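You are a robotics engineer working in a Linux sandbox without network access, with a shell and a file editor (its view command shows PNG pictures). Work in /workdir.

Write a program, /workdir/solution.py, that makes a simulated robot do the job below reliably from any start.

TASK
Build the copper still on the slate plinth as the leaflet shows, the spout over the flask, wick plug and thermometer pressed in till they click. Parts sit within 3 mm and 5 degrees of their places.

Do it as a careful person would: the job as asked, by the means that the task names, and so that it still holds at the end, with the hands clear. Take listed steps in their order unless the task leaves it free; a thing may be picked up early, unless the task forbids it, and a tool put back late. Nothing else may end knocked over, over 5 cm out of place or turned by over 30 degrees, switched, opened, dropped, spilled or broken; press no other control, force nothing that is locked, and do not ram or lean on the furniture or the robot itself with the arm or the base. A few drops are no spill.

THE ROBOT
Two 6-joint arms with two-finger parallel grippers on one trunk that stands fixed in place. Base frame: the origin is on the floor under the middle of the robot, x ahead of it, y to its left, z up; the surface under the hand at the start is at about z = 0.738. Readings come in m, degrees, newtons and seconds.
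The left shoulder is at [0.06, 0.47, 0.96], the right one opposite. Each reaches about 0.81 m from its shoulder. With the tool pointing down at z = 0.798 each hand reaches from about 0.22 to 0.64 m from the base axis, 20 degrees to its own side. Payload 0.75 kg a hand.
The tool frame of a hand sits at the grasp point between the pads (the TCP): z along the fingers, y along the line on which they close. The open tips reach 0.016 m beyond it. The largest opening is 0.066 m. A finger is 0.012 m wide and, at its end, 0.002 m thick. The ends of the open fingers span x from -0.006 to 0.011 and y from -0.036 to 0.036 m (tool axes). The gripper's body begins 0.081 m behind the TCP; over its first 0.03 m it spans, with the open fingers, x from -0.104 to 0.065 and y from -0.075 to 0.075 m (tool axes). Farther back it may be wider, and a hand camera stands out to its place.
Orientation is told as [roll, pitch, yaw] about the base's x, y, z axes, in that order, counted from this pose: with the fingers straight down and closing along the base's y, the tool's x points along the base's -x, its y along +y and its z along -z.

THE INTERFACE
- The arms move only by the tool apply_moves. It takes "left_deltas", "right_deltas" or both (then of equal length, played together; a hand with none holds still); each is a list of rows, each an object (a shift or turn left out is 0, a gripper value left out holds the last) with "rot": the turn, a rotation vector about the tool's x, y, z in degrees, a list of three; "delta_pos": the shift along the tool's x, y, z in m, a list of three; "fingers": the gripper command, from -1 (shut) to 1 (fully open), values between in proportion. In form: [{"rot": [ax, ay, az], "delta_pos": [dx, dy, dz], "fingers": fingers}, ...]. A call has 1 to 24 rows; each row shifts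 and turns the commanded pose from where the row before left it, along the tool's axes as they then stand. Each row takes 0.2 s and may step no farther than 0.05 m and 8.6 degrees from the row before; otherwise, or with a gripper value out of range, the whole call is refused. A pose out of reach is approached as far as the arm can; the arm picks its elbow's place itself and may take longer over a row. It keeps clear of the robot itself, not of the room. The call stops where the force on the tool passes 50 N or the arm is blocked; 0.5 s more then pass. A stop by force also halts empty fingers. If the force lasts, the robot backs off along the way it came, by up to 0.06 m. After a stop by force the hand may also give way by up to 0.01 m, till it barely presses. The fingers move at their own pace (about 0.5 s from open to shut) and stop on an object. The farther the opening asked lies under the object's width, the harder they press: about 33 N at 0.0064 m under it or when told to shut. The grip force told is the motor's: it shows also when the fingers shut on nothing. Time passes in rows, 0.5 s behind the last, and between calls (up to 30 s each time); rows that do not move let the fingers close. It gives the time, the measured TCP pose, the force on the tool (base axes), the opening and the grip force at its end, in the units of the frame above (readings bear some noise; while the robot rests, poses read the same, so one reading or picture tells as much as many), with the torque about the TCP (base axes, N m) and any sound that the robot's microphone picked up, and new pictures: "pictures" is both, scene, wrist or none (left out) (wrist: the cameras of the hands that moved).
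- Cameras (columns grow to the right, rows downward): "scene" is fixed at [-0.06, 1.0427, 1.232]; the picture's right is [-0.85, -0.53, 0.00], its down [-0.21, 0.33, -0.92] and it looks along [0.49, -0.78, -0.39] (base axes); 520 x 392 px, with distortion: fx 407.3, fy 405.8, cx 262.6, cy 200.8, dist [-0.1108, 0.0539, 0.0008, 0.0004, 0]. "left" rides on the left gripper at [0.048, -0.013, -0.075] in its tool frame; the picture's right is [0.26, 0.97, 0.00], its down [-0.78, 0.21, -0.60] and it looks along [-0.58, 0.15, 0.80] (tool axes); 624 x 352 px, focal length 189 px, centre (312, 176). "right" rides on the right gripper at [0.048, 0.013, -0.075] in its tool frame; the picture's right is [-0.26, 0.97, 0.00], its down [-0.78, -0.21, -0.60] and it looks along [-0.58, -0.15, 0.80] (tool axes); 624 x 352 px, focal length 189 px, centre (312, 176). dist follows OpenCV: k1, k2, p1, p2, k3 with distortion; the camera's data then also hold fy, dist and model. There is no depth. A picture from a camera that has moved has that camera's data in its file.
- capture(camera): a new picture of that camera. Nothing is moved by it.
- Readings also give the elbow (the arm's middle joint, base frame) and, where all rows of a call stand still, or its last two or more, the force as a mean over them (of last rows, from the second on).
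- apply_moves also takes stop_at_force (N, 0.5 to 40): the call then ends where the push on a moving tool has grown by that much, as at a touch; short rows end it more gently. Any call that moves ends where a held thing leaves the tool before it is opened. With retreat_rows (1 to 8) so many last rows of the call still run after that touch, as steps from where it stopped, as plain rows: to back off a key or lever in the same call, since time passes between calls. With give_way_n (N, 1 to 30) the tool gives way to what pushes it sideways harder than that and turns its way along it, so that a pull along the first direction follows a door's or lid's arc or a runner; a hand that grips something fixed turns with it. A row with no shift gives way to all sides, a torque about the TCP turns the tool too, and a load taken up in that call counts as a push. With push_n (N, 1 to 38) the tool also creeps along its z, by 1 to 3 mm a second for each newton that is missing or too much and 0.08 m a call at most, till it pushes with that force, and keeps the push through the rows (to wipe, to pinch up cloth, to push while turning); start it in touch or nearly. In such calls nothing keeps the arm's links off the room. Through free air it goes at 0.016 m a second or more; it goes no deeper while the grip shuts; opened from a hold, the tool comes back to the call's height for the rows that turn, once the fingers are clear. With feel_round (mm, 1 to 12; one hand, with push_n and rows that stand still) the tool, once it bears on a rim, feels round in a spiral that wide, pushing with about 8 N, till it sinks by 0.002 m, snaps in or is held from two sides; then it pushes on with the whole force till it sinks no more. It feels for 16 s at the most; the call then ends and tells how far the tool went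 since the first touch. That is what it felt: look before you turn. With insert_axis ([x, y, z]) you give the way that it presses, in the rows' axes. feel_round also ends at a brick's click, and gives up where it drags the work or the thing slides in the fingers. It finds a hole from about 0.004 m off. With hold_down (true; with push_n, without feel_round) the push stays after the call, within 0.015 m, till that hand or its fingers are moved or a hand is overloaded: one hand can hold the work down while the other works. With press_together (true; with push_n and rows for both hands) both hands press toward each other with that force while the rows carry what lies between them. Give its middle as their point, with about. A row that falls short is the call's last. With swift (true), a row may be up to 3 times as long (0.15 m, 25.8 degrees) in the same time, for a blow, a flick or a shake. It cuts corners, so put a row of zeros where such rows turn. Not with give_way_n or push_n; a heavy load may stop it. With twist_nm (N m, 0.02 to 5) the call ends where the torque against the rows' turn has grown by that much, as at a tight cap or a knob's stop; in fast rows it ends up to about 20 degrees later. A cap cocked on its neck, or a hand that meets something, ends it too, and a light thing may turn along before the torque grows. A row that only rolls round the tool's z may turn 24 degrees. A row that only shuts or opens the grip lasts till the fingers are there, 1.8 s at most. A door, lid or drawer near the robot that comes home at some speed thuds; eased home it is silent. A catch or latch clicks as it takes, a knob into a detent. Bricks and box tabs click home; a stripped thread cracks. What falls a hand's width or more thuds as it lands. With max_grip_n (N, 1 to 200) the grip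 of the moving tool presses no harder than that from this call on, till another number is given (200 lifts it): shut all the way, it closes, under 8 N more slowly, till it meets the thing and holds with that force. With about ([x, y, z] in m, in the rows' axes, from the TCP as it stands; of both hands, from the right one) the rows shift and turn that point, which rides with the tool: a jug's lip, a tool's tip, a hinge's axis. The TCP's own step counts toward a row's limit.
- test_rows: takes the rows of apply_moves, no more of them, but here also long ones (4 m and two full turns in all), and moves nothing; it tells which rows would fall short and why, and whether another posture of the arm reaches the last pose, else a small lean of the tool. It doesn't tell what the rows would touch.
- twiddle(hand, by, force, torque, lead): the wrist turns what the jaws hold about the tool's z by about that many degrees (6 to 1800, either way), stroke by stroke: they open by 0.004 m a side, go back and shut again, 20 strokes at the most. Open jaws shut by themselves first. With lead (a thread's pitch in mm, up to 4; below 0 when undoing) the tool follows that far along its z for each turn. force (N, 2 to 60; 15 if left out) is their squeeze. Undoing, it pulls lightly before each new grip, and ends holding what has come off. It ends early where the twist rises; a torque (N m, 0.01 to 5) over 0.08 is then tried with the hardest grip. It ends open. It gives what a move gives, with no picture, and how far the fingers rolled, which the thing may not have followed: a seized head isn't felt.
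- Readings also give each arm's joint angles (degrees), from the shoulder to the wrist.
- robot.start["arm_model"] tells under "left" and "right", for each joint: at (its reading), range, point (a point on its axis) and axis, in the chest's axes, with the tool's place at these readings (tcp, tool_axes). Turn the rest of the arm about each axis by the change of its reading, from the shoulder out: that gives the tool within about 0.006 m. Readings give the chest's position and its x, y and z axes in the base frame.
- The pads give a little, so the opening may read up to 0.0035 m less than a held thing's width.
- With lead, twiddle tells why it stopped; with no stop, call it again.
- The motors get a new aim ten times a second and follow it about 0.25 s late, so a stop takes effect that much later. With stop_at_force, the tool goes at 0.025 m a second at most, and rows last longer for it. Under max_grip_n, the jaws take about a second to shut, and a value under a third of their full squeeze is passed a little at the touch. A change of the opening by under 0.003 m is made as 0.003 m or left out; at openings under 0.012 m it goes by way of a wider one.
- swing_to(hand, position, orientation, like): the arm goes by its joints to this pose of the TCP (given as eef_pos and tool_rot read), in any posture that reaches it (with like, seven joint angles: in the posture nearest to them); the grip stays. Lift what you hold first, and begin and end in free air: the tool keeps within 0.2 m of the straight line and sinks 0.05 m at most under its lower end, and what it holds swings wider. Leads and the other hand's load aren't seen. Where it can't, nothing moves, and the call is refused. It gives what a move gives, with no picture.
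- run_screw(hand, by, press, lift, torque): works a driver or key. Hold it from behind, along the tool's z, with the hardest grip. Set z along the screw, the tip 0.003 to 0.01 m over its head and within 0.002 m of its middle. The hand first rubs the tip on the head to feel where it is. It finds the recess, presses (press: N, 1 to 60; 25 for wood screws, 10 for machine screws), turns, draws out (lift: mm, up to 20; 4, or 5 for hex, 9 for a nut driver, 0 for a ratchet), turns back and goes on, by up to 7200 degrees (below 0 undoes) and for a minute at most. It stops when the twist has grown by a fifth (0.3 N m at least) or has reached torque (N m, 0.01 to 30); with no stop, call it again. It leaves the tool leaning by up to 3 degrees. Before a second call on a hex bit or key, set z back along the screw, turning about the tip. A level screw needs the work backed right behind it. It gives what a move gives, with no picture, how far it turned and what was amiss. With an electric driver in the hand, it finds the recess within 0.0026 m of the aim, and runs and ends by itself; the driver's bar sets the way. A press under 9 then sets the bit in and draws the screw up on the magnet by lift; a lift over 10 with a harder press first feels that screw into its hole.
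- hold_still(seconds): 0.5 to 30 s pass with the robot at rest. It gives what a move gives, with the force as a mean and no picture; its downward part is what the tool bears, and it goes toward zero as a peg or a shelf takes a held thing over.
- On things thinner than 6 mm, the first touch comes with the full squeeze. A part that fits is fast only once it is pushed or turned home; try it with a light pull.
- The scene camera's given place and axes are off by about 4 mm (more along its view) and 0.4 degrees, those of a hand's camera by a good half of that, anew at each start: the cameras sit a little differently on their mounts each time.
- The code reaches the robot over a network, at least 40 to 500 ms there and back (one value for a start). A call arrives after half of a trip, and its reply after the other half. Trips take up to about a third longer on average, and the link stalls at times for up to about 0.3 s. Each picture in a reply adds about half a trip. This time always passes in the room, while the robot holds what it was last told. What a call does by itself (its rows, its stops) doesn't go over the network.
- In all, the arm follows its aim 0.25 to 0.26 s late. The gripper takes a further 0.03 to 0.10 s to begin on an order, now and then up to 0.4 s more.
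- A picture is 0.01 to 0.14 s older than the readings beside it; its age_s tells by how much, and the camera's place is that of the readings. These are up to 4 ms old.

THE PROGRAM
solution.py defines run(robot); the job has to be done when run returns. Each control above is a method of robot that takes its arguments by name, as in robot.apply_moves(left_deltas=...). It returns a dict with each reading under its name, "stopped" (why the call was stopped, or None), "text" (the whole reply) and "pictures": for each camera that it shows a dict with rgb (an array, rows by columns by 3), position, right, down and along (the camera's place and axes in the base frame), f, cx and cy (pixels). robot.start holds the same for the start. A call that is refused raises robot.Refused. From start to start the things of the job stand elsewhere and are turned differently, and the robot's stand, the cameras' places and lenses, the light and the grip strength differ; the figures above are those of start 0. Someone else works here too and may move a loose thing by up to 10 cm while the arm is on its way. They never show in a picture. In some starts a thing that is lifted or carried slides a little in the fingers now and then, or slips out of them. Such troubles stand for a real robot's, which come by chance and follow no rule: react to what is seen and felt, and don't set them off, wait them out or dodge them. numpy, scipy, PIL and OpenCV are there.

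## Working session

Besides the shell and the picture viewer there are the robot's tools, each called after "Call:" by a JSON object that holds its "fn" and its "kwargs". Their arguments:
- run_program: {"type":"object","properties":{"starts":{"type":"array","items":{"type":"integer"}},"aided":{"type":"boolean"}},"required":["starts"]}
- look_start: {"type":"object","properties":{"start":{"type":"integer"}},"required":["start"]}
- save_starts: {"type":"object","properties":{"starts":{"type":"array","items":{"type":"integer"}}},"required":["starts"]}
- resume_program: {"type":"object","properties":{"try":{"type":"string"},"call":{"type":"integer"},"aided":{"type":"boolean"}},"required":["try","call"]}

Start 0 reads:
time_s: 0.0
left_eef_pos: [0.3283, 0.3012, 0.9853]
left_tool_rot: [0.3, 0.8, -0.1]
left_ft_force: [-0.4, -0.3, -0.2]
left_moment: [-0.01, -0.01, 0.01]
left_grip_width: 0.066
left_finger_force: 0.0
left_joint angles: [32.1, -5.5, 0.0, 110.8, 0.2, 75.5, 31.9]
left_elbow: [0.0861, 0.454, 1.264]
right_eef_pos: [0.2882, -0.0039, 0.9937]
right_tool_rot: [-0.9, 0.4, 0.3]
right_ft_force: [0.6, 0.2, -0.2]
right_moment: [0.01, -0.01, 0.0]
right_grip_width: 0.066
right_finger_force: 0.1
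right_joint angles: [63.9, 35.7, 0.0, 49.7, 0.0, 95.6, 63.5]
right_elbow: [0.1579, -0.27, 1.1688]
chest position: [-0.0002, -0.0, 0.9601]
chest axes: [[1.0, 0.0, 0.0], [0.0, 1.0, 0.0], [0.0, 0.0, 1.0]]
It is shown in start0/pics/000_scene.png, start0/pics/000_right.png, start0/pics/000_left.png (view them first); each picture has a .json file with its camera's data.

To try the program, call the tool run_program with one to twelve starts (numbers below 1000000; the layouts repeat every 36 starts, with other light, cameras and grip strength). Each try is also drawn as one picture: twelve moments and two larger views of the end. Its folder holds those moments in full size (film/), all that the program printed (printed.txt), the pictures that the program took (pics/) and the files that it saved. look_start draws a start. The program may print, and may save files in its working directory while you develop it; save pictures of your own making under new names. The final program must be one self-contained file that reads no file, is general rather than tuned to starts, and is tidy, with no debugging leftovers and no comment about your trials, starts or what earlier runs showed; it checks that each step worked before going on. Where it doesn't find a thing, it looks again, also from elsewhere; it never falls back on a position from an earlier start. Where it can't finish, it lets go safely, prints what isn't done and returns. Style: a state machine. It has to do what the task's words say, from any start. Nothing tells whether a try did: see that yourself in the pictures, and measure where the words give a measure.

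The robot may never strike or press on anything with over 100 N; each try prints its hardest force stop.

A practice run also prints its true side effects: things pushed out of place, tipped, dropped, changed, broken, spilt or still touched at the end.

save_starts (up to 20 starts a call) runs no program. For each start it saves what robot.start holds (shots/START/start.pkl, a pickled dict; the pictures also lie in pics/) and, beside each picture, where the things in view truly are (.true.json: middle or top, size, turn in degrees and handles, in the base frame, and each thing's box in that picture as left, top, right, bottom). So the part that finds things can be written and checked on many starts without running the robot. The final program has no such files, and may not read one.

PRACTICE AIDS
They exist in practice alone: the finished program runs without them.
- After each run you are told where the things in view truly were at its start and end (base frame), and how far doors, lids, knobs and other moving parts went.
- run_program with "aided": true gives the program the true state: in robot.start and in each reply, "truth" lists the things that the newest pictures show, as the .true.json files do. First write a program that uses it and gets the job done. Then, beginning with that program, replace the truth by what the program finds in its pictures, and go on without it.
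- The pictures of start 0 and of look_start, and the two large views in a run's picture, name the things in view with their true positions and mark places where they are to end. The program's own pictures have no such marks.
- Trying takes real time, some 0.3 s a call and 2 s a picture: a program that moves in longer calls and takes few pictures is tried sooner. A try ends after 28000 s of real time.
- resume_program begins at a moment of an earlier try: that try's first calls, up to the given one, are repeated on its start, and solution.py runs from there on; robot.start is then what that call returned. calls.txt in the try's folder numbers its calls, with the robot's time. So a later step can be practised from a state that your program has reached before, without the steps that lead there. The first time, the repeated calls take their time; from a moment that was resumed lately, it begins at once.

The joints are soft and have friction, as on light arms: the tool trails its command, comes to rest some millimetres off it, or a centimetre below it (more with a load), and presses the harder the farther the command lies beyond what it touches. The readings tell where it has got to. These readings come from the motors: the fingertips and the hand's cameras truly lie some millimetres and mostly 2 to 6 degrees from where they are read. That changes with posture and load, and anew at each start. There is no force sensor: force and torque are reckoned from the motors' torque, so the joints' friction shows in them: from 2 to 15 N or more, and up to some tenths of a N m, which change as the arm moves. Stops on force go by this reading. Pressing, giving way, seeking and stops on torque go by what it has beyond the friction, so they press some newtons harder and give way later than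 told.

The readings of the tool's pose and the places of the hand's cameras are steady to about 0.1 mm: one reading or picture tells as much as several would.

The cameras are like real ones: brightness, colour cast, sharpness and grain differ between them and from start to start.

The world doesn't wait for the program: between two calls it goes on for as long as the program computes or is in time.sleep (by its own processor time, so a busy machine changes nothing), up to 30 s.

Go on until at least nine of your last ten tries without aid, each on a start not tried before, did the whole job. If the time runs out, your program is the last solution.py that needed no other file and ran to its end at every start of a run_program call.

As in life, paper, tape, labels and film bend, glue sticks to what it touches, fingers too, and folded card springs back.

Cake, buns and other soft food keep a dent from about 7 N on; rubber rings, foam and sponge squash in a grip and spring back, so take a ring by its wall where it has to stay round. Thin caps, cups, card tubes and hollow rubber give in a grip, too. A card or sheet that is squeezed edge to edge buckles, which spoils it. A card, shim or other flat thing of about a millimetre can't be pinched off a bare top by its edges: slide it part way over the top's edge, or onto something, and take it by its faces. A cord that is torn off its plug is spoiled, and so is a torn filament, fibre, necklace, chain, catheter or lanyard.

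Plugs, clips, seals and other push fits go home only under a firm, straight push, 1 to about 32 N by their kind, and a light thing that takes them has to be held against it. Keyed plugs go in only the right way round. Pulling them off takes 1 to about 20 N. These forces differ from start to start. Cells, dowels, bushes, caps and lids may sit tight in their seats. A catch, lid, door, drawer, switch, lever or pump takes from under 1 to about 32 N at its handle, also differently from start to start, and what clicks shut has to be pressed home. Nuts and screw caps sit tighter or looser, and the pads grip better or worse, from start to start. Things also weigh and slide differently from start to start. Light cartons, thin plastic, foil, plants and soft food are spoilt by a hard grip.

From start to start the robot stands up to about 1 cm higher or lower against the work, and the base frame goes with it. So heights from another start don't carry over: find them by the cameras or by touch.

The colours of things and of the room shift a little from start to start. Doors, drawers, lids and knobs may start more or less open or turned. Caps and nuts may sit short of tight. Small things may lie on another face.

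```bash
cd /workdir; ls -laR . | head -50; cat start0/pics/*.json; nproc; free -g; python3 -c "import cv2, scipy, numpy; print(cv2.__version__, scipy.__version__, numpy.__version__)"
```

```text
.:
total 16
drwxr-xr-x  4 agent agent 4096 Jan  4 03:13 .
drwxr-xr-x 22 root  root  4096 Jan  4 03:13 ..
drwxr-xr-x  2 agent agent 4096 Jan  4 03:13 pics
drwxr-xr-x  3 agent agent 4096 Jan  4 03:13 start0

./pics:
total 8
drwxr-xr-x 2 agent agent 4096 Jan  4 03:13 .
drwxr-xr-x 4 agent agent 4096 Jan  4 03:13 ..

./start0:
total 12
drwxr-xr-x 3 agent agent 4096 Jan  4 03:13 .
drwxr-xr-x 4 agent agent 4096 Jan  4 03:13 ..
drwxr-xr-x 2 agent agent 4096 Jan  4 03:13 pics

./start0/pics:
total 964
drwxr-xr-x 2 agent agent   4096 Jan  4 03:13 .
drwxr-xr-x 3 agent agent   4096 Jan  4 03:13 ..
-rw-r--r-- 1 agent agent    196 Jan  1  1970 000_left.json
-rw-r--r-- 1 agent agent 352645 Jan  1  1970 000_left.png
-rw-r--r-- 1 agent agent    200 Jan  1  1970 000_right.json
-rw-r--r-- 1 agent agent 283207 Jan  1  1970 000_right.png
-rw-r--r-- 1 agent agent    273 Jan  1  1970 000_scene.json
-rw-r--r-- 1 agent agent 321758 Jan  1  1970 000_scene.png
{"position": [0.282, 0.2882, 1.0615], "right": [-0.2539, 0.9672, 0.007], "down": [0.7844, 0.2017, 0.5866], "along": [0.5659, 0.1544, -0.8098], "f": 188.9, "cx": 312.0, "cy": 176.0, "age_s": 0.027}{"position": [0.2404, 0.0098, 1.0681], "right": [0.2511, 0.9678, -0.0181], "down": [0.7814, -0.1917, 0.5938], "along": [0.5712, -0.1633, -0.8044], "f": 188.9, "cx": 312.0, "cy": 176.0, "age_s": 0.024}{"position": [-0.06, 1.0427, 1.232], "right": [-0.8468, -0.532, 0.0], "down": [-0.2096, 0.3336, -0.9191], "along": [0.4889, -0.7783, -0.394], "f": 407.3, "cx": 262.6, "cy": 200.8, "fy": 405.8, "dist": [-0.1108, 0.0539, 0.0008, 0.0004, 0], "model": "radial", "age_s":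 0.045}2
               total        used        free      shared  buff/cache   available
Mem:               3           0           3           0           0           3
Swap:              0           0           0
4.12.0 1.16.1 2.3.5
```

View /workdir/start0/pics/000_scene.png

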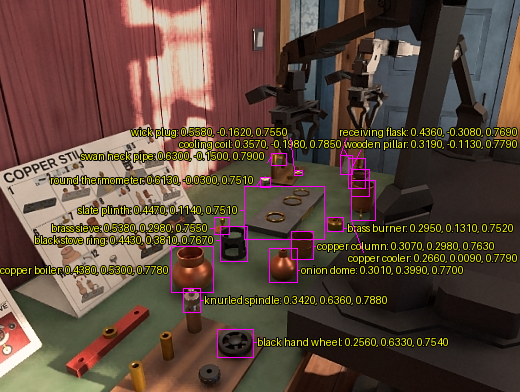

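View /workdir/start0/pics/000_right.png

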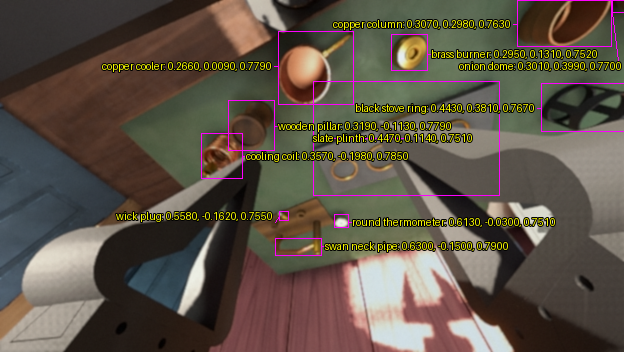

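View /workdir/start0/pics/000_left.png

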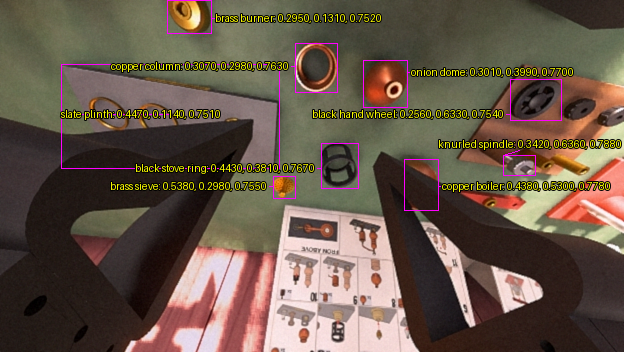

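Call:
{"fn": "save_starts", "kwargs": {"starts": [0,1,2,3,4,5,6,7,8,9,10,11,12,13,14,15,16,17,18,19]}}

```text
shots/0: start.pkl, pics/000_scene.true.json, pics/000_right.true.json, pics/000_left.true.json
shots/1: start.pkl, pics/000_scene.true.json, pics/000_right.true.json, pics/000_left.true.json
shots/2: start.pkl, pics/000_scene.true.json, pics/000_right.true.json, pics/000_left.true.json
shots/3: start.pkl, pics/000_scene.true.json, pics/000_right.true.json, pics/000_left.true.json
shots/4: start.pkl, pics/000_scene.true.json, pics/000_right.true.json, pics/000_left.true.json
shots/5: start.pkl, pics/000_scene.true.json, pics/000_right.true.json, pics/000_left.true.json
shots/6: start.pkl, pics/000_scene.true.json, pics/000_right.true.json, pics/000_left.true.json
shots/7: start.pkl, pics/000_scene.true.json, pics/000_right.true.json, pics/000_left.true.json
shots/8: start.pkl, pics/000_scene.true.json, pics/000_right.true.json, pics/000_left.true.json
shots/9: start.pkl, pics/000_scene.true.json, pics/000_right.true.json, pics/000_left.true.json
shots/10: start.pkl, pics/000_scene.true.json, pics/000_right.true.json, pics/000_left.true.json
shots/11: start.pkl, pics/000_scene.true.json, pics/000_right.true.json, pics/000_left.true.json
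shots/12: start.pkl, pics/000_scene.true.json, pics/000_right.true.json, pics/000_left.true.json
shots/13: start.pkl, pics/000_scene.true.json, pics/000_right.true.json, pics/000_left.true.json
shots/14: start.pkl, pics/000_scene.true.json, pics/000_right.true.json, pics/000_left.true.json
shots/15: start.pkl, pics/000_scene.true.json, pics/000_right.true.json, pics/000_left.true.json
shots/16: start.pkl, pics/000_scene.true.json, pics/000_right.true.json, pics/000_left.true.json
shots/17: start.pkl, pics/000_scene.true.json, pics/000_right.true.json, pics/000_left.true.json
shots/18: start.pkl, pics/000_scene.true.json, pics/000_right.true.json, pics/000_left.true.json
shots/19: start.pkl, pics/000_scene.true.json, pics/000_right.true.json, pics/000_left.true.json
```

Call:
{"fn": "save_starts", "kwargs": {"starts": [20,21,22,23,24,25,26,27,28,29,30,31,32,33,34,35]}}

```text
shots/20: start.pkl, pics/000_scene.true.json, pics/000_right.true.json, pics/000_left.true.json
shots/21: start.pkl, pics/000_scene.true.json, pics/000_right.true.json, pics/000_left.true.json
shots/22: start.pkl, pics/000_scene.true.json, pics/000_right.true.json, pics/000_left.true.json
shots/23: start.pkl, pics/000_scene.true.json, pics/000_right.true.json, pics/000_left.true.json
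shots/24: start.pkl, pics/000_scene.true.json, pics/000_right.true.json, pics/000_left.true.json
shots/25: start.pkl, pics/000_scene.true.json, pics/000_right.true.json, pics/000_left.true.json
shots/26: start.pkl, pics/000_scene.true.json, pics/000_right.true.json, pics/000_left.true.json
shots/27: start.pkl, pics/000_scene.true.json, pics/000_right.true.json, pics/000_left.true.json
shots/28: start.pkl, pics/000_scene.true.json, pics/000_right.true.json, pics/000_left.true.json
shots/29: start.pkl, pics/000_scene.true.json, pics/000_right.true.json, pics/000_left.true.json
shots/30: start.pkl, pics/000_scene.true.json, pics/000_right.true.json, pics/000_left.true.json
shots/31: start.pkl, pics/000_scene.true.json, pics/000_right.true.json, pics/000_left.true.json
shots/32: start.pkl, pics/000_scene.true.json, pics/000_right.true.json, pics/000_left.true.json
shots/33: start.pkl, pics/000_scene.true.json, pics/000_right.true.json, pics/000_left.true.json
shots/34: start.pkl, pics/000_scene.true.json, pics/000_right.true.json, pics/000_left.true.json
shots/35: start.pkl, pics/000_scene.true.json, pics/000_right.true.json, pics/000_left.true.json
```

```bash
cd /workdir; ls shots/0 shots/0/pics; cat shots/0/pics/000_scene.true.json; echo; python3 -c "
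import pickle
d=pickle.load(open('shots/0/start.pkl','rb'))
for k,v in d.items():
    if k=='pictures':
        for c,p in v.items(): print(c,{a:(b if a!='rgb' else b.shape) for a,b in p.items()})
    else: print(k,v)
"
```

```text
shots/0:
pics
start.pkl

shots/0/pics:
000_left.json
000_left.png
000_left.true.json
000_right.json
000_right.png
000_right.true.json
000_scene.json
000_scene.png
000_scene.true.json
{"time_s": 0.0, "things": [{"name": "slate plinth", "centre": [0.447, 0.114, 0.751], "size": [0.3, 0.12, 0.027], "yaw": -83.0, "tilt": 0, "foot_top_z": [0.738, 0.765], "box": [244, 186, 324, 239]}, {"name": "brass burner", "centre": [0.295, 0.131, 0.752], "size": [0.042, 0.042, 0.028], "yaw": -52.0, "tilt": 0, "foot_top_z": [0.738, 0.766], "box": [327, 217, 343, 231]}, {"name": "black stove ring", "centre": [0.443, 0.381, 0.767], "size": [0.06, 0.06, 0.058], "yaw": 27.0, "tilt": 0, "foot_top_z": [0.738, 0.796], "box": [220, 226, 247, 261]}, {"name": "copper boiler", "centre": [0.438, 0.53, 0.778], "size": [0.084, 0.084, 0.08], "yaw": -123.0, "tilt": 0, "foot_top_z": [0.738, 0.818], "box": [171, 246, 213, 292]}, {"name": "brass sieve", "centre": [0.538, 0.298, 0.755], "size": [0.045, 0.045, 0.035], "yaw": -127.0, "tilt": 0, "foot_top_z": [0.738, 0.773], "box": [214, 217, 229, 234]}, {"name": "copper column", "centre": [0.307, 0.298, 0.763], "size": [0.052, 0.052, 0.05], "yaw": 91.0, "tilt": 0, "foot_top_z": [0.738, 0.788], "box": [291, 231, 313, 259]}, {"name": "onion dome", "centre": [0.301, 0.399, 0.77], "size": [0.06, 0.06, 0.064], "yaw": 26.0, "tilt": 0, "foot_top_z": [0.738, 0.802], "box": [269, 248, 297, 282]}, {"name": "wooden pillar", "centre": [0.319, -0.113, 0.779], "size": [0.052, 0.052, 0.082], "yaw": 178.0, "tilt": 0, "foot_top_z": [0.738, 0.82], "box":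 [351, 169, 369, 196]}, {"name": "copper cooler", "centre": [0.266, 0.009, 0.779], "size": [0.106, 0.061, 0.083], "yaw": 108.0, "tilt": 0, "foot_top_z": [0.738, 0.821], "box": [351, 180, 375, 220]}, {"name": "cooling coil", "centre": [0.357, -0.198, 0.785], "size": [0.053, 0.053, 0.094], "yaw": -99.0, "tilt": 0, "foot_top_z": [0.738, 0.832], "box": [348, 158, 365, 188]}, {"name": "receiving flask", "centre": [0.436, -0.308, 0.769], "size": [0.042, 0.042, 0.062], "yaw": 161.0, "tilt": 0, "foot_top_z": [0.738, 0.8], "box": [340, 155, 352, 174]}, {"name": "swan neck pipe", "centre": [0.63, -0.15, 0.79], "size": [0.137, 0.018, 0.082], "yaw": -77.0, "tilt": 0, "foot_top_z": [0.749, 0.832], "box": [271, 153, 286, 165]}, {"name": "wick plug", "centre": [0.558, -0.162, 0.755], "size": [0.019, 0.019, 0.026], "yaw": -29.0, "tilt": 90, "foot_top_z": [0.746, 0.765], "box": [294, 170, 302, 175]}, {"name": "round thermometer", "centre": [0.613, -0.03, 0.751], "size": [0.032, 0.032, 0.027], "yaw": -104.0, "tilt": 0, "foot_top_z": [0.738, 0.765], "box": [260, 177, 270, 187]}, {"name": "knurled spindle", "centre": [0.342, 0.636, 0.788], "size": [0.026, 0.026, 0.085], "yaw": -83.0, "tilt": 0, "foot_top_z": [0.746, 0.831], "box": [183, 288, 200, 312]}, {"name": "black hand wheel", "centre": [0.256, 0.633, 0.754], "size": [0.058, 0.058, 0.016], "yaw": -83.0, "tilt": 0, "foot_top_z": [0.746, 0.762], "box": [217, 329, 253, 357]}]}
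stopped None
text time_s: 0.0
left_eef_pos: [0.3283, 0.3012, 0.9853]
left_tool_rot: [0.3, 0.8, -0.1]
left_ft_force: [-0.4, -0.3, -0.2]
left_moment: [-0.01, -0.01, 0.01]
left_grip_width: 0.066
left_finger_force: 0.0
left_joint angles: [32.1, -5.5, 0.0, 110.8, 0.2, 75.5, 31.9]
left_elbow: [0.0861, 0.454, 1.264]
right_eef_pos: [0.2882, -0.0039, 0.9937]
right_tool_rot: [-0.9, 0.4, 0.3]
right_ft_force: [0.6, 0.2, -0.2]
right_moment: [0.01, -0.01, 0.0]
right_grip_width: 0.066
right_finger_force: 0.1
right_joint angles: [63.9, 35.7, 0.0, 49.7, 0.0, 95.6, 63.5]
right_elbow: [0.1579, -0.27, 1.1688]
chest position: [-0.0002, -0.0, 0.9601]
chest axes: [[1.0, 0.0, 0.0], [0.0, 1.0, 0.0], [0.0, 0.0, 1.0]]
time_s 0.0
left_eef_pos [0.3283, 0.3012, 0.9853]
left_tool_rot [0.3, 0.8, -0.1]
left_ft_force [-0.4, -0.3, -0.2]
left_moment [-0.01, -0.01, 0.01]
left_grip_width 0.066
left_finger_force 0.0
left_joint angles [32.1, -5.5, 0.0, 110.8, 0.2, 75.5, 31.9]
left_elbow [0.0861, 0.454, 1.264]
right_eef_pos [0.2882, -0.0039, 0.9937]
right_tool_rot [-0.9, 0.4, 0.3]
right_ft_force [0.6, 0.2, -0.2]
right_moment [0.01, -0.01, 0.0]
right_grip_width 0.066
right_finger_force 0.1
right_joint angles [63.9, 35.7, 0.0, 49.7, 0.0, 95.6, 63.5]
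right_elbow [0.1579, -0.27, 1.1688]
chest position [-0.0002, -0.0, 0.9601]
chest axes [[1.0, 0.0, 0.0], [0.0, 1.0, 0.0], [0.0, 0.0, 1.0]]
scene {'position': array([-0.06  ,  1.0427,  1.232 ]), 'right': array([-0.8468, -0.532 ,  0.    ]), 'down': array([-0.2096,  0.3336, -0.9191]), 'along': array([ 0.4889, -0.7783, -0.394 ]), 'f': 407.3, 'cx': 262.6, 'cy': 200.8, 'fy': 405.8, 'dist': array([-0.1108,  0.0539,  0.0008,  0.0004,  0.    ]), 'model': 'radial', 'age_s': 0.045, 'rgb': (392, 520, 3)}
right {'position': array([0.2404, 0.0098, 1.0681]), 'right': array([ 0.2511,  0.9678, -0.0181]), 'down': array([ 0.7814, -0.1917,  0.5938]), 'along': array([ 0.5712, -0.1633, -0.8044]), 'f': 188.9, 'cx': 312.0, 'cy': 176.0, 'age_s': 0.024, 'rgb': (352, 624, 3)}
left {'position': array([0.282 , 0.2882, 1.0615]), 'right': array([-0.2539,  0.9672,  0.007 ]), 'down': array([0.7844, 0.2017, 0.5866]), 'along': array([ 0.5659,  0.1544, -0.8098]), 'f': 188.9, 'cx': 312.0, 'cy': 176.0, 'age_s': 0.027, 'rgb': (352, 624, 3)}
arm_model {'left': {'at': [32.09, -5.49, 0.0, 110.81, 0.16, 75.54, 31.93], 'range': [[-175.0, 175.0], [-104.0, 70.0], [0.0, 0.0], [2.0, 178.0], [-175.0, 175.0], [-105.0, 126.0], [-175.0, 175.0]], 'point': [[0.06, 0.47, -0.048], [0.06, 0.47, 0.0], [0.06, 0.47, 0.0], [0.0859, 0.4538, 0.3043], [0.2493, 0.3513, 0.2515], [0.3311, 0.3001, 0.2251], [0.3296, 0.3006, 0.1203]], 'axis': [[0.0, 0.0, -1.0], [0.5312, 0.8472, 0.0], [0.0, 0.0, 0.0], [0.5312, 0.8472, 0.0], [-0.8172, 0.5123, 0.2642], [0.5306, 0.8476, -0.0028], [0.0142, -0.0056, 0.9999]], 'slides': [False, False, False, False, False, False, False], 'tcp': [0.3283, 0.3012, 0.0253], 'tool_axes': [[-0.9999, 0.0011, 0.0134], [0.0012, 1.0, 0.0056], [-0.0134, 0.0056, -0.9999]]}, 'right': {'at': [63.9, 35.65, 0.0, 49.69, 0.05, 95.64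, 63.53], 'range': [[-175.0, 175.0], [-104.0, 70.0], [0.0, 0.0], [2.0, 178.0], [-175.0, 175.0], [-105.0, 126.0], [-175.0, 175.0]], 'point': [[0.06, -0.47, -0.0481], [0.06, -0.47, 0.0], [0.06, -0.47, 0.0], [0.1582, -0.2695, 0.2091], [0.2459, -0.0905, 0.2253], [0.2898, -0.001, 0.2334], [0.2889, -0.0026, 0.1287]], 'axis': [[0.0, 0.0, 1.0], [-0.898, 0.44, 0.0], [0.0, 0.0, 0.0], [-0.898, 0.44, 0.0], [0.4385, 0.895, 0.0812], [-0.898, 0.4399, 0.0008], [-0.0083, -0.015, -0.9999]], 'slides': [False, False, False, False, False, False, False], 'tcp': [0.2882, -0.004, 0.0337], 'tool_axes': [[-1.0, -0.0057, 0.0076], [-0.0058, 0.9999, -0.0149], [-0.0075, -0.0149, -0.9999]]}}
```

```bash
cd /workdir; cat > lst.py <<'E'
import json,glob
import numpy as np
for s in range(36):
    T={}
    for c in ('scene','left','right'):
        for t in json.load(open(f'shots/{s}/pics/000_{c}.true.json'))['things']:
            T.setdefault(t['name'],t)
    print('==',s)
    for n,t in T.items():
        print('   %-20s'%n,t['centre'],t['size'],t['yaw'],t['tilt'],t['foot_top_z'],{k:v for k,v in t.items() if k not in('name','centre','size','yaw','tilt','foot_top_z','box')} or '')
E
python3 lst.py | head -150
```

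```text
== 0
   slate plinth         [0.447, 0.114, 0.751] [0.3, 0.12, 0.027] -83.0 0 [0.738, 0.765] 
   brass burner         [0.295, 0.131, 0.752] [0.042, 0.042, 0.028] -52.0 0 [0.738, 0.766] 
   black stove ring     [0.443, 0.381, 0.767] [0.06, 0.06, 0.058] 27.0 0 [0.738, 0.796] 
   copper boiler        [0.438, 0.53, 0.778] [0.084, 0.084, 0.08] -123.0 0 [0.738, 0.818] 
   brass sieve          [0.538, 0.298, 0.755] [0.045, 0.045, 0.035] -127.0 0 [0.738, 0.773] 
   copper column        [0.307, 0.298, 0.763] [0.052, 0.052, 0.05] 91.0 0 [0.738, 0.788] 
   onion dome           [0.301, 0.399, 0.77] [0.06, 0.06, 0.064] 26.0 0 [0.738, 0.802] 
   wooden pillar        [0.319, -0.113, 0.779] [0.052, 0.052, 0.082] 178.0 0 [0.738, 0.82] 
   copper cooler        [0.266, 0.009, 0.779] [0.106, 0.061, 0.083] 108.0 0 [0.738, 0.821] 
   cooling coil         [0.357, -0.198, 0.785] [0.053, 0.053, 0.094] -99.0 0 [0.738, 0.832] 
   receiving flask      [0.436, -0.308, 0.769] [0.042, 0.042, 0.062] 161.0 0 [0.738, 0.8] 
   swan neck pipe       [0.63, -0.15, 0.79] [0.137, 0.018, 0.082] -77.0 0 [0.749, 0.832] 
   wick plug            [0.558, -0.162, 0.755] [0.019, 0.019, 0.026] -29.0 90 [0.746, 0.765] 
   round thermometer    [0.613, -0.03, 0.751] [0.032, 0.032, 0.027] -104.0 0 [0.738, 0.765] 
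   knurled spindle      [0.342, 0.636, 0.788] [0.026, 0.026, 0.085] -83.0 0 [0.746, 0.831] 
   black hand wheel     [0.256, 0.633, 0.754] [0.058, 0.058, 0.016] -83.0 0 [0.746, 0.762] 
== 1
   slate plinth         [0.39, -0.073, 0.749] [0.3, 0.12, 0.027] -81.0 0 [0.735, 0.762] 
   brass burner         [0.203, 0.331, 0.749] [0.042, 0.042, 0.028] -105.0 0 [0.735, 0.763] 
   black stove ring     [0.469, 0.29, 0.764] [0.06, 0.06, 0.058] 13.0 0 [0.735, 0.793] 
   copper boiler        [0.32, 0.323, 0.775] [0.084, 0.084, 0.08] -54.0 0 [0.735, 0.815] 
   brass sieve          [0.216, 0.052, 0.753] [0.045, 0.045, 0.035] -157.0 0 [0.735, 0.77] 
   copper column        [0.499, 0.033, 0.76] [0.052, 0.052, 0.05] -172.0 0 [0.735, 0.785] 
   onion dome           [0.366, 0.196, 0.767] [0.06, 0.06, 0.064] 99.0 0 [0.735, 0.799] 
   wooden pillar        [0.251, -0.088, 0.776] [0.052, 0.052, 0.082] -78.0 0 [0.735, 0.817] 
   copper cooler        [0.28, -0.348, 0.777] [0.106, 0.061, 0.083] -174.0 0 [0.735, 0.818] 
   cooling coil         [0.266, -0.214, 0.782] [0.053, 0.053, 0.094] -119.0 0 [0.735, 0.829] 
   receiving flask      [0.551, -0.268, 0.766] [0.042, 0.042, 0.062] -74.0 0 [0.735, 0.797] 
   swan neck pipe       [0.449, -0.386, 0.788] [0.137, 0.018, 0.082] -81.0 0 [0.747, 0.829] 
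   wick plug            [0.584, -0.33, 0.745] [0.019, 0.019, 0.026] -15.0 90 [0.735, 0.754] 
   round thermometer    [0.559, -0.196, 0.749] [0.032, 0.032, 0.027] -104.0 0 [0.735, 0.762] 
   pipe holder          [0.425, -0.39, 0.768] [0.2, 0.1, 0.066] -81.0 0 [0.735, 0.801] 
   knurled spindle      [0.325, 0.438, 0.786] [0.026, 0.026, 0.085] -86.0 0 [0.743, 0.828] 
== 2
   slate plinth         [0.611, -0.056, 0.759] [0.3, 0.12, 0.027] 18.0 0 [0.746, 0.773] 
   brass burner         [0.63, 0.17, 0.76] [0.042, 0.042, 0.028] -3.0 0 [0.746, 0.774] 
   black stove ring     [0.631, 0.336, 0.775] [0.06, 0.06, 0.058] 23.0 0 [0.746, 0.804] 
   copper boiler        [0.517, 0.28, 0.786] [0.084, 0.084, 0.08] -97.0 0 [0.746, 0.826] 
   brass sieve          [0.576, 0.085, 0.763] [0.045, 0.045, 0.035] 72.0 0 [0.746, 0.781] 
   copper column        [0.33, -0.013, 0.771] [0.052, 0.052, 0.05] -100.0 0 [0.746, 0.796] 
   onion dome           [0.493, 0.391, 0.778] [0.06, 0.06, 0.064] 76.0 0 [0.746, 0.81] 
   wooden pillar        [0.408, -0.313, 0.787] [0.052, 0.052, 0.082] -103.0 0 [0.746, 0.828] 
   copper cooler        [0.414, -0.441, 0.787] [0.106, 0.061, 0.083] 111.0 0 [0.746, 0.829] 
   cooling coil         [0.39, -0.126, 0.793] [0.053, 0.053, 0.094] -71.0 0 [0.746, 0.84] 
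   receiving flask      [0.63, -0.326, 0.777] [0.042, 0.042, 0.062] -122.0 0 [0.746, 0.808] 
   swan neck pipe       [0.551, -0.289, 0.799] [0.137, 0.018, 0.082] -87.0 0 [0.758, 0.84] 
   wick plug            [0.7, -0.325, 0.755] [0.019, 0.019, 0.026] -97.0 90 [0.746, 0.765] 
   round thermometer    [0.434, -0.234, 0.759] [0.032, 0.032, 0.027] -137.0 0 [0.746, 0.773] 
   pipe holder          [0.526, -0.291, 0.779] [0.2, 0.1, 0.066] -87.0 0 [0.746, 0.812] 
== 3
   slate plinth         [0.627, -0.101, 0.748] [0.3, 0.12, 0.027] 12.0 0 [0.735, 0.762] 
   brass burner         [0.564, 0.164, 0.749] [0.042, 0.042, 0.028] 154.0 0 [0.735, 0.763] 
   black stove ring     [0.382, -0.036, 0.764] [0.06, 0.06, 0.058] -109.0 0 [0.735, 0.793] 
   copper boiler        [0.486, 0.278, 0.775] [0.084, 0.084, 0.08] 123.0 0 [0.735, 0.815] 
   brass sieve          [0.304, 0.08, 0.752] [0.045, 0.045, 0.035] 146.0 0 [0.735, 0.77] 
   copper column        [0.443, 0.131, 0.76] [0.052, 0.052, 0.05] -9.0 0 [0.735, 0.785] 
   onion dome           [0.325, 0.228, 0.767] [0.06, 0.06, 0.064] 170.0 0 [0.735, 0.799] 
   wooden pillar        [0.378, -0.273, 0.776] [0.052, 0.052, 0.082] -18.0 0 [0.735, 0.817] 
   copper cooler        [0.289, -0.425, 0.776] [0.106, 0.061, 0.083] -119.0 0 [0.735, 0.818] 
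   cooling coil         [0.387, -0.133, 0.782] [0.053, 0.053, 0.094] 47.0 0 [0.735, 0.829] 
   receiving flask      [0.408, -0.371, 0.766] [0.042, 0.042, 0.062] -174.0 0 [0.735, 0.797] 
   swan neck pipe       [0.569, -0.349, 0.788] [0.137, 0.018, 0.082] -64.0 0 [0.747, 0.829] 
   wick plug            [0.55, -0.466, 0.752] [0.019, 0.019, 0.026] 78.0 90 [0.743, 0.762] 
   round thermometer    [0.415, -0.486, 0.748] [0.032, 0.032, 0.027] -60.0 0 [0.735, 0.762] 
   pipe holder          [0.546, -0.36, 0.768] [0.2, 0.1, 0.066] -64.0 0 [0.735, 0.801] 
== 4
   slate plinth         [0.367, 0.005, 0.751] [0.3, 0.12, 0.027] -90.0 0 [0.737, 0.764] 
   brass burner         [0.348, 0.339, 0.751] [0.042, 0.042, 0.028] -160.0 0 [0.737, 0.765] 
   black stove ring     [0.492, 0.033, 0.766] [0.06, 0.06, 0.058] -39.0 0 [0.737, 0.795] 
   copper boiler        [0.422, 0.467, 0.777] [0.084, 0.084, 0.08] 4.0 0 [0.737, 0.817] 
   brass sieve          [0.198, -0.066, 0.755] [0.045, 0.045, 0.035] 34.0 0 [0.737, 0.772] 
   copper column        [0.365, 0.242, 0.762] [0.052, 0.052, 0.05] -26.0 0 [0.737, 0.787] 
   onion dome           [0.274, 0.219, 0.769] [0.06, 0.06, 0.064] -63.0 0 [0.737, 0.801] 
   wooden pillar        [0.53, -0.112, 0.778] [0.052, 0.052, 0.082] -62.0 0 [0.737, 0.819] 
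   copper cooler        [0.276, -0.39, 0.779] [0.106, 0.061, 0.083] -16.0 0 [0.737, 0.82] 
   cooling coil         [0.218, 0.1, 0.784] [0.053, 0.053, 0.094] 51.0 0 [0.737, 0.831] 
   receiving flask      [0.211, -0.164, 0.768] [0.042, 0.042, 0.062] -30.0 0 [0.737, 0.799] 
   swan neck pipe       [0.429, -0.316, 0.79] [0.137, 0.018, 0.082] -89.0 0 [0.749, 0.831] 
   wick plug            [0.418, -0.427, 0.747] [0.019, 0.019, 0.026] -65.0 84 [0.736, 0.758] 
   round thermometer    [0.513, -0.201, 0.751] [0.032, 0.032, 0.027] 139.0 0 [0.737, 0.764] 
   leaflet              [0.616, 0.342, 0.87] [0.42, 0.193, 0.265] -90.0 0 [0.737, 1.003] 
   knurled spindle      [0.32, 0.535, 0.788] [0.026, 0.026, 0.085] -90.0 0 [0.745, 0.83] 
== 5
   slate plinth         [0.516, -0.037, 0.762] [0.3, 0.12, 0.027] -97.0 0 [0.748, 0.775] 
   brass burner         [0.357, 0.086, 0.762] [0.042, 0.042, 0.028] -143.0 0 [0.748, 0.776] 
   black stove ring     [0.365, 0.232, 0.777] [0.06, 0.06, 0.058] -30.0 0 [0.748, 0.806] 
   copper boiler        [0.518, 0.4, 0.788] [0.084, 0.084, 0.08] -162.0 0 [0.748, 0.828] 
   brass sieve          [0.311, -0.05, 0.766] [0.045, 0.045, 0.035] -84.0 0 [0.748, 0.783] 
   copper column        [0.287, 0.323, 0.773] [0.052, 0.052, 0.05] -7.0 0 [0.748, 0.798] 
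   onion dome           [0.347, 0.438, 0.78] [0.06, 0.06, 0.064] 0.0 0 [0.748, 0.812] 
   wooden pillar        [0.261, -0.244, 0.789] [0.052, 0.052, 0.082] 154.0 0 [0.748, 0.83] 
   copper cooler        [0.223, -0.357, 0.79] [0.106, 0.061, 0.083] -93.0 0 [0.748, 0.831] 
   cooling coil         [0.394, -0.031, 0.795] [0.053, 0.053, 0.094] -95.0 0 [0.748, 0.842] 
   receiving flask      [0.318, -0.326, 0.78] [0.042, 0.042, 0.062] -164.0 0 [0.748, 0.811] 
   swan neck pipe       [0.457, -0.341, 0.801] [0.137, 0.018, 0.082] -96.0 0 [0.76, 0.842] 
   wick plug            [0.585, -0.325, 0.758] [0.019, 0.019, 0.026] 116.0 90 [0.748, 0.767] 
   round thermometer    [0.357, -0.454, 0.764] [0.032, 0.032, 0.027] 171.0 90 [0.742, 0.787] 
   pipe holder          [0.432, -0.339, 0.781] [0.2, 0.1, 0.066] -96.0 0 [0.748, 0.814] 
== 6
   slate plinth         [0.637, 0.095, 0.761] [0.3, 0.12, 0.027] -4.0 0 [0.748, 0.775] 
   brass burner         [0.362, 0.433, 0.762] [0.042, 0.042, 0.028] -60.0 0 [0.748, 0.776] 
   black stove ring     [0.351, 0.238, 0.777] [0.06, 0.06, 0.058] -129.0 0 [0.748, 0.806] 
   copper boiler        [0.534, 0.32, 0.788] [0.084, 0.084, 0.08] -14.0 0 [0.748, 0.828] 
   brass sieve          [0.318, 0.017, 0.765] [0.045, 0.045, 0.035] 101.0 0 [0.748, 0.783] 
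   copper column        [0.399, 0.126, 0.773] [0.052, 0.052, 0.05] 67.0 0 [0.748, 0.798] 
   onion dome           [0.326, 0.351, 0.78] [0.06, 0.06, 0.064] 104.0 0 [0.748, 0.812] 
   wooden pillar        [0.443, -0.188, 0.789] [0.052, 0.052, 0.082] 169.0 0 [0.748, 0.83] 
   copper cooler        [0.325, -0.193, 0.789] [0.106, 0.061, 0.083] -174.0 0 [0.748, 0.831] 
   cooling coil         [0.374, -0.362, 0.795] [0.053, 0.053, 0.094] 104.0 0 [0.748, 0.842] 
   receiving flask      [0.344, -0.276, 0.779] [0.042, 0.042, 0.062] -74.0 0 [0.748, 0.81] 
   swan neck pipe       [0.663, -0.232, 0.801] [0.137, 0.018, 0.082] -74.0 0 [0.76, 0.842] 
   wick plug            [0.416, 0.038, 0.757] [0.019, 0.019, 0.026] -64.0 90 [0.748, 0.767] 
   round thermometer    [0.645, -0.352, 0.761] [0.032, 0.032, 0.027] 44.0 0 [0.748, 0.775] 
   knurled spindle      [0.411, 0.564, 0.798] [0.026, 0.026, 0.085] -86.0 0 [0.756, 0.841] 
   black hand wheel     [0.326, 0.565, 0.764] [0.058, 0.058, 0.016] -86.0 0 [0.756, 0.772] 
== 7
   slate plinth         [0.494, 0.022, 0.759] [0.3, 0.12, 0.027] 86.0 0 [0.745, 0.772] 
   brass burner         [0.342, 0.085, 0.759] [0.042, 0.042, 0.028] -8.0 0 [0.745, 0.773] 
   black stove ring     [0.636, 0.022, 0.774] [0.06, 0.06, 0.058] -132.0 0 [0.745, 0.803] 
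   copper boiler        [0.593, 0.241, 0.785] [0.084, 0.084, 0.08] 78.0 0 [0.745, 0.825] 
   brass sieve          [0.386, 0.278, 0.763] [0.045, 0.045, 0.035] -62.0 0 [0.745, 0.78] 
   copper column        [0.577, 0.359, 0.77] [0.052, 0.052, 0.05] -59.0 0 [0.745, 0.795] 
   onion dome           [0.345, 0.376, 0.777] [0.06, 0.06, 0.064] -41.0 0 [0.745, 0.809] 
   wooden pillar        [0.325, -0.017, 0.786] [0.052, 0.052, 0.082] 133.0 0 [0.745, 0.827] 
   copper cooler        [0.321, -0.421, 0.787] [0.106, 0.061, 0.083] -16.0 0 [0.745, 0.828] 
   cooling coil         [0.38, -0.26, 0.792] [0.053, 0.053, 0.094] 60.0 0 [0.745, 0.839] 
   receiving flask      [0.617, -0.466, 0.776] [0.042, 0.042, 0.062] 133.0 0 [0.745, 0.807] 
   swan neck pipe       [0.507, -0.338, 0.798] [0.137, 0.018, 0.082] -94.0 0 [0.757, 0.839] 
   wick plug            [0.637, -0.259, 0.755] [0.019, 0.019, 0.026] -176.0 90 [0.745, 0.764] 
   round thermometer    [0.598, -0.198, 0.759] [0.032, 0.032, 0.027] 49.0 0 [0.745, 0.772] 
== 8
   slate plinth         [0.463, -0.055, 0.748] [0.3, 0.12, 0.027] -93.0 0 [0.734, 0.761] 
   brass burner         [0.312, 0.079, 0.748] [0.042, 0.042, 0.028] 63.0 0 [0.734, 0.762] 
   black stove ring     [0.532, 0.367, 0.763] [0.06, 0.06, 0.058] -143.0 0 [0.734, 0.792] 
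   copper boiler        [0.321, 0.32, 0.774] [0.084, 0.084, 0.08] -173.0 0 [0.734, 0.814] 
   brass sieve          [0.406, 0.254, 0.752] [0.045, 0.045, 0.035] -97.0 0 [0.734, 0.769] 
   copper column        [0.567, 0.165, 0.759] [0.052, 0.052, 0.05] 3.0 0 [0.734, 0.784] 
   onion dome           [0.475, 0.237, 0.766] [0.06, 0.06, 0.064] 179.0 0 [0.734, 0.798] 
   wooden pillar        [0.296, -0.007, 0.775] [0.052, 0.052, 0.082] -81.0 0 [0.734, 0.816] 
   copper cooler        [0.3, -0.458, 0.776] [0.106, 0.061, 0.083] 55.0 0 [0.734, 0.817] 
   cooling coil         [0.368, -0.281, 0.781] [0.053, 0.053, 0.094] -151.0 0 [0.734, 0.828] 
   receiving flask      [0.73, -0.3, 0.765] [0.042, 0.042, 0.062] 57.0 0 [0.734, 0.797] 
   swan neck pipe       [0.508, -0.403, 0.787] [0.137, 0.018, 0.082] -93.0 0 [0.746, 0.828] 
   wick plug            [0.588, -0.127, 0.744] [0.019, 0.019, 0.026] 92.0 90 [0.734, 0.753] 
   round thermometer    [0.332, -0.129, 0.748] [0.032, 0.032, 0.027] 119.0 0 [0.734, 0.761] 
   knurled spindle      [0.435, 0.459, 0.785] [0.026, 0.026, 0.085] -92.0 0 [0.742, 0.827] 
   pipe holder          [0.483, -0.403, 0.767] [0.2, 0.1, 0.066] -93.0 0 [0.734, 0.8] 
== 9
   slate plinth         [0.593, -0.145, 0.754] [0.3, 0.12, 0.027] -47.0 0 [0.741, 0.768] Traceback (most recent call last):
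  File "/workdir/lst.py", line 10, in <module>
    print('   %-20s'%n,t['centre'],t['size'],t['yaw'],t['tilt'],t['foot_top_z'],{k:v for k,v in t.items() if k not in('name','centre','size','yaw','tilt','foot_top_z','box')} or '')
    ~~~~~^^^^^^^^^^^^^^^^^^^^^^^^^^^^^^^^^^^^^^^^^^^^^^^^^^^^^^^^^^^^^^^^^^^^^^^^^^^^^^^^^^^^^^^^^^^^^^^^^^^^^^^^^^^^^^^^^^^^^^^^^^^^^^^^^^^^^^^^^^^^^^^^^^^^^^^^^^^^^^^^^^^^^^^^^^^^
BrokenPipeError: [Errno 32] Broken pipe
```

```bash
cd /workdir; mkdir -p v; python3 -c "
from PIL import Image
for k in range(3):
    W=Image.new('RGB',(520*4,392*3))
    for i in range(12):
        W.paste(Image.open(f'shots/{k*12+i}/pics/000_scene.png'),((i%4)*520,(i//4)*392))
    W.save(f'v/scenes{k}.png')
"
```

```text
(no output)
```

View /workdir/v/scenes0.png

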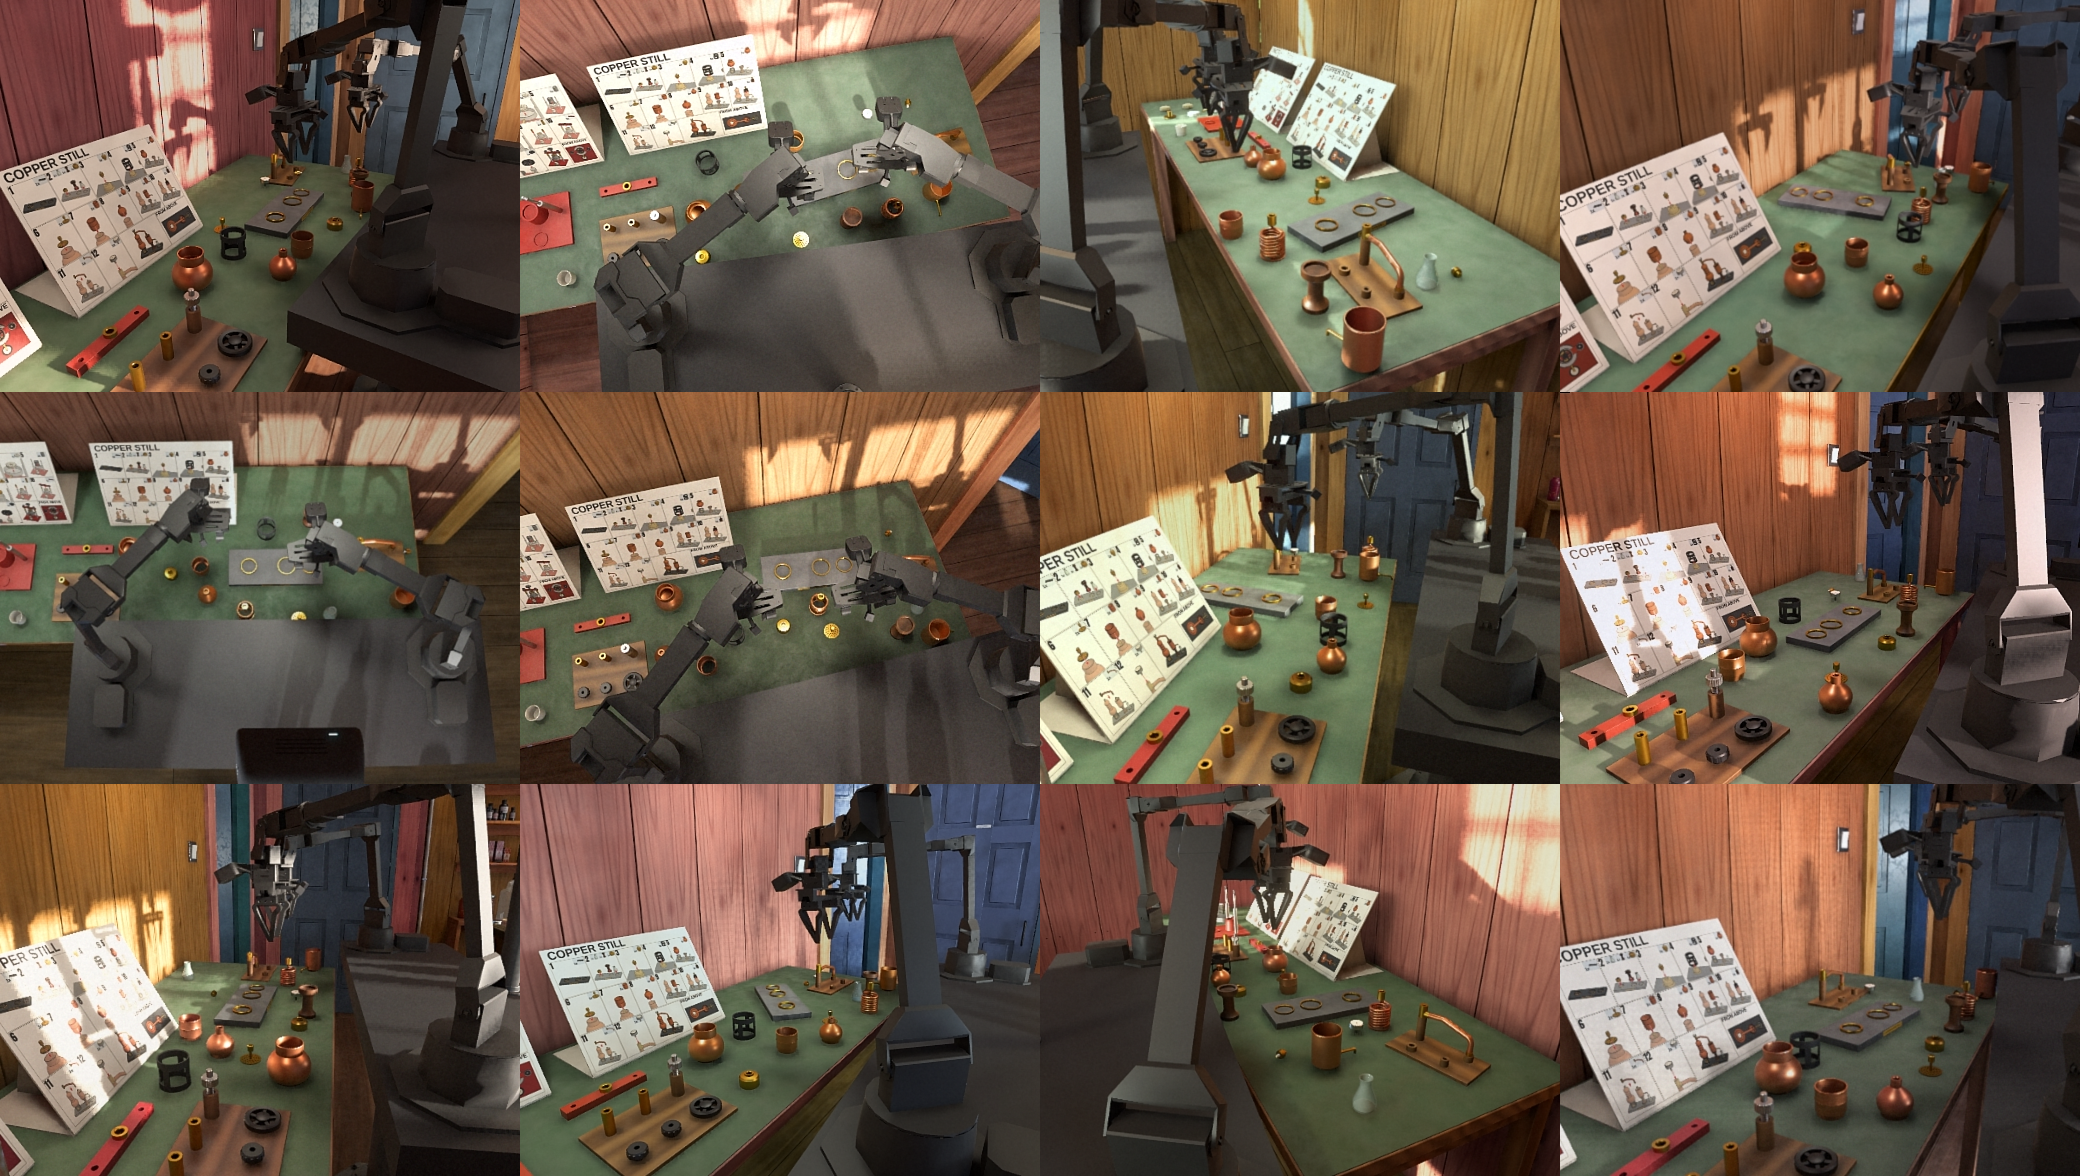

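Call:
{"fn": "look_start", "kwargs": {"start": 2}}

```text
time_s: 0.0
left_eef_pos: [0.3275, 0.1321, 1.0065]
left_tool_rot: [0.8, 0.6, -0.2]
left_ft_force: [0.4, -0.1, 0.4]
left_moment: [0.0, -0.01, -0.05]
left_grip_width: 0.066
left_finger_force: 0.1
left_joint angles: [51.6, 15.1, 0.0, 80.3, 0.0, 85.6, 51.4]
left_elbow: [0.1441, 0.3641, 1.2339]
right_eef_pos: [0.32, -0.1482, 1.0148]
right_tool_rot: [-0.7, 0.6, 0.2]
right_ft_force: [-0.9, -0.6, -0.6]
right_moment: [-0.02, -0.05, 0.0]
right_grip_width: 0.066
right_finger_force: 0.1
right_joint angles: [51.1, 11.5, 0.0, 83.8, 0.0, 85.6, 50.8]
right_elbow: [0.134, -0.3781, 1.2419]
chest position: [0.0, 0.0, 0.9599]
chest axes: [[1.0, -0.0005, 0.0], [0.0005, 1.0, 0.0], [0.0, 0.0, 1.0]]
pictures: runs/003_start2/pics/000_scene.png, runs/003_start2/pics/000_right.png, runs/003_start2/pics/000_left.png
```

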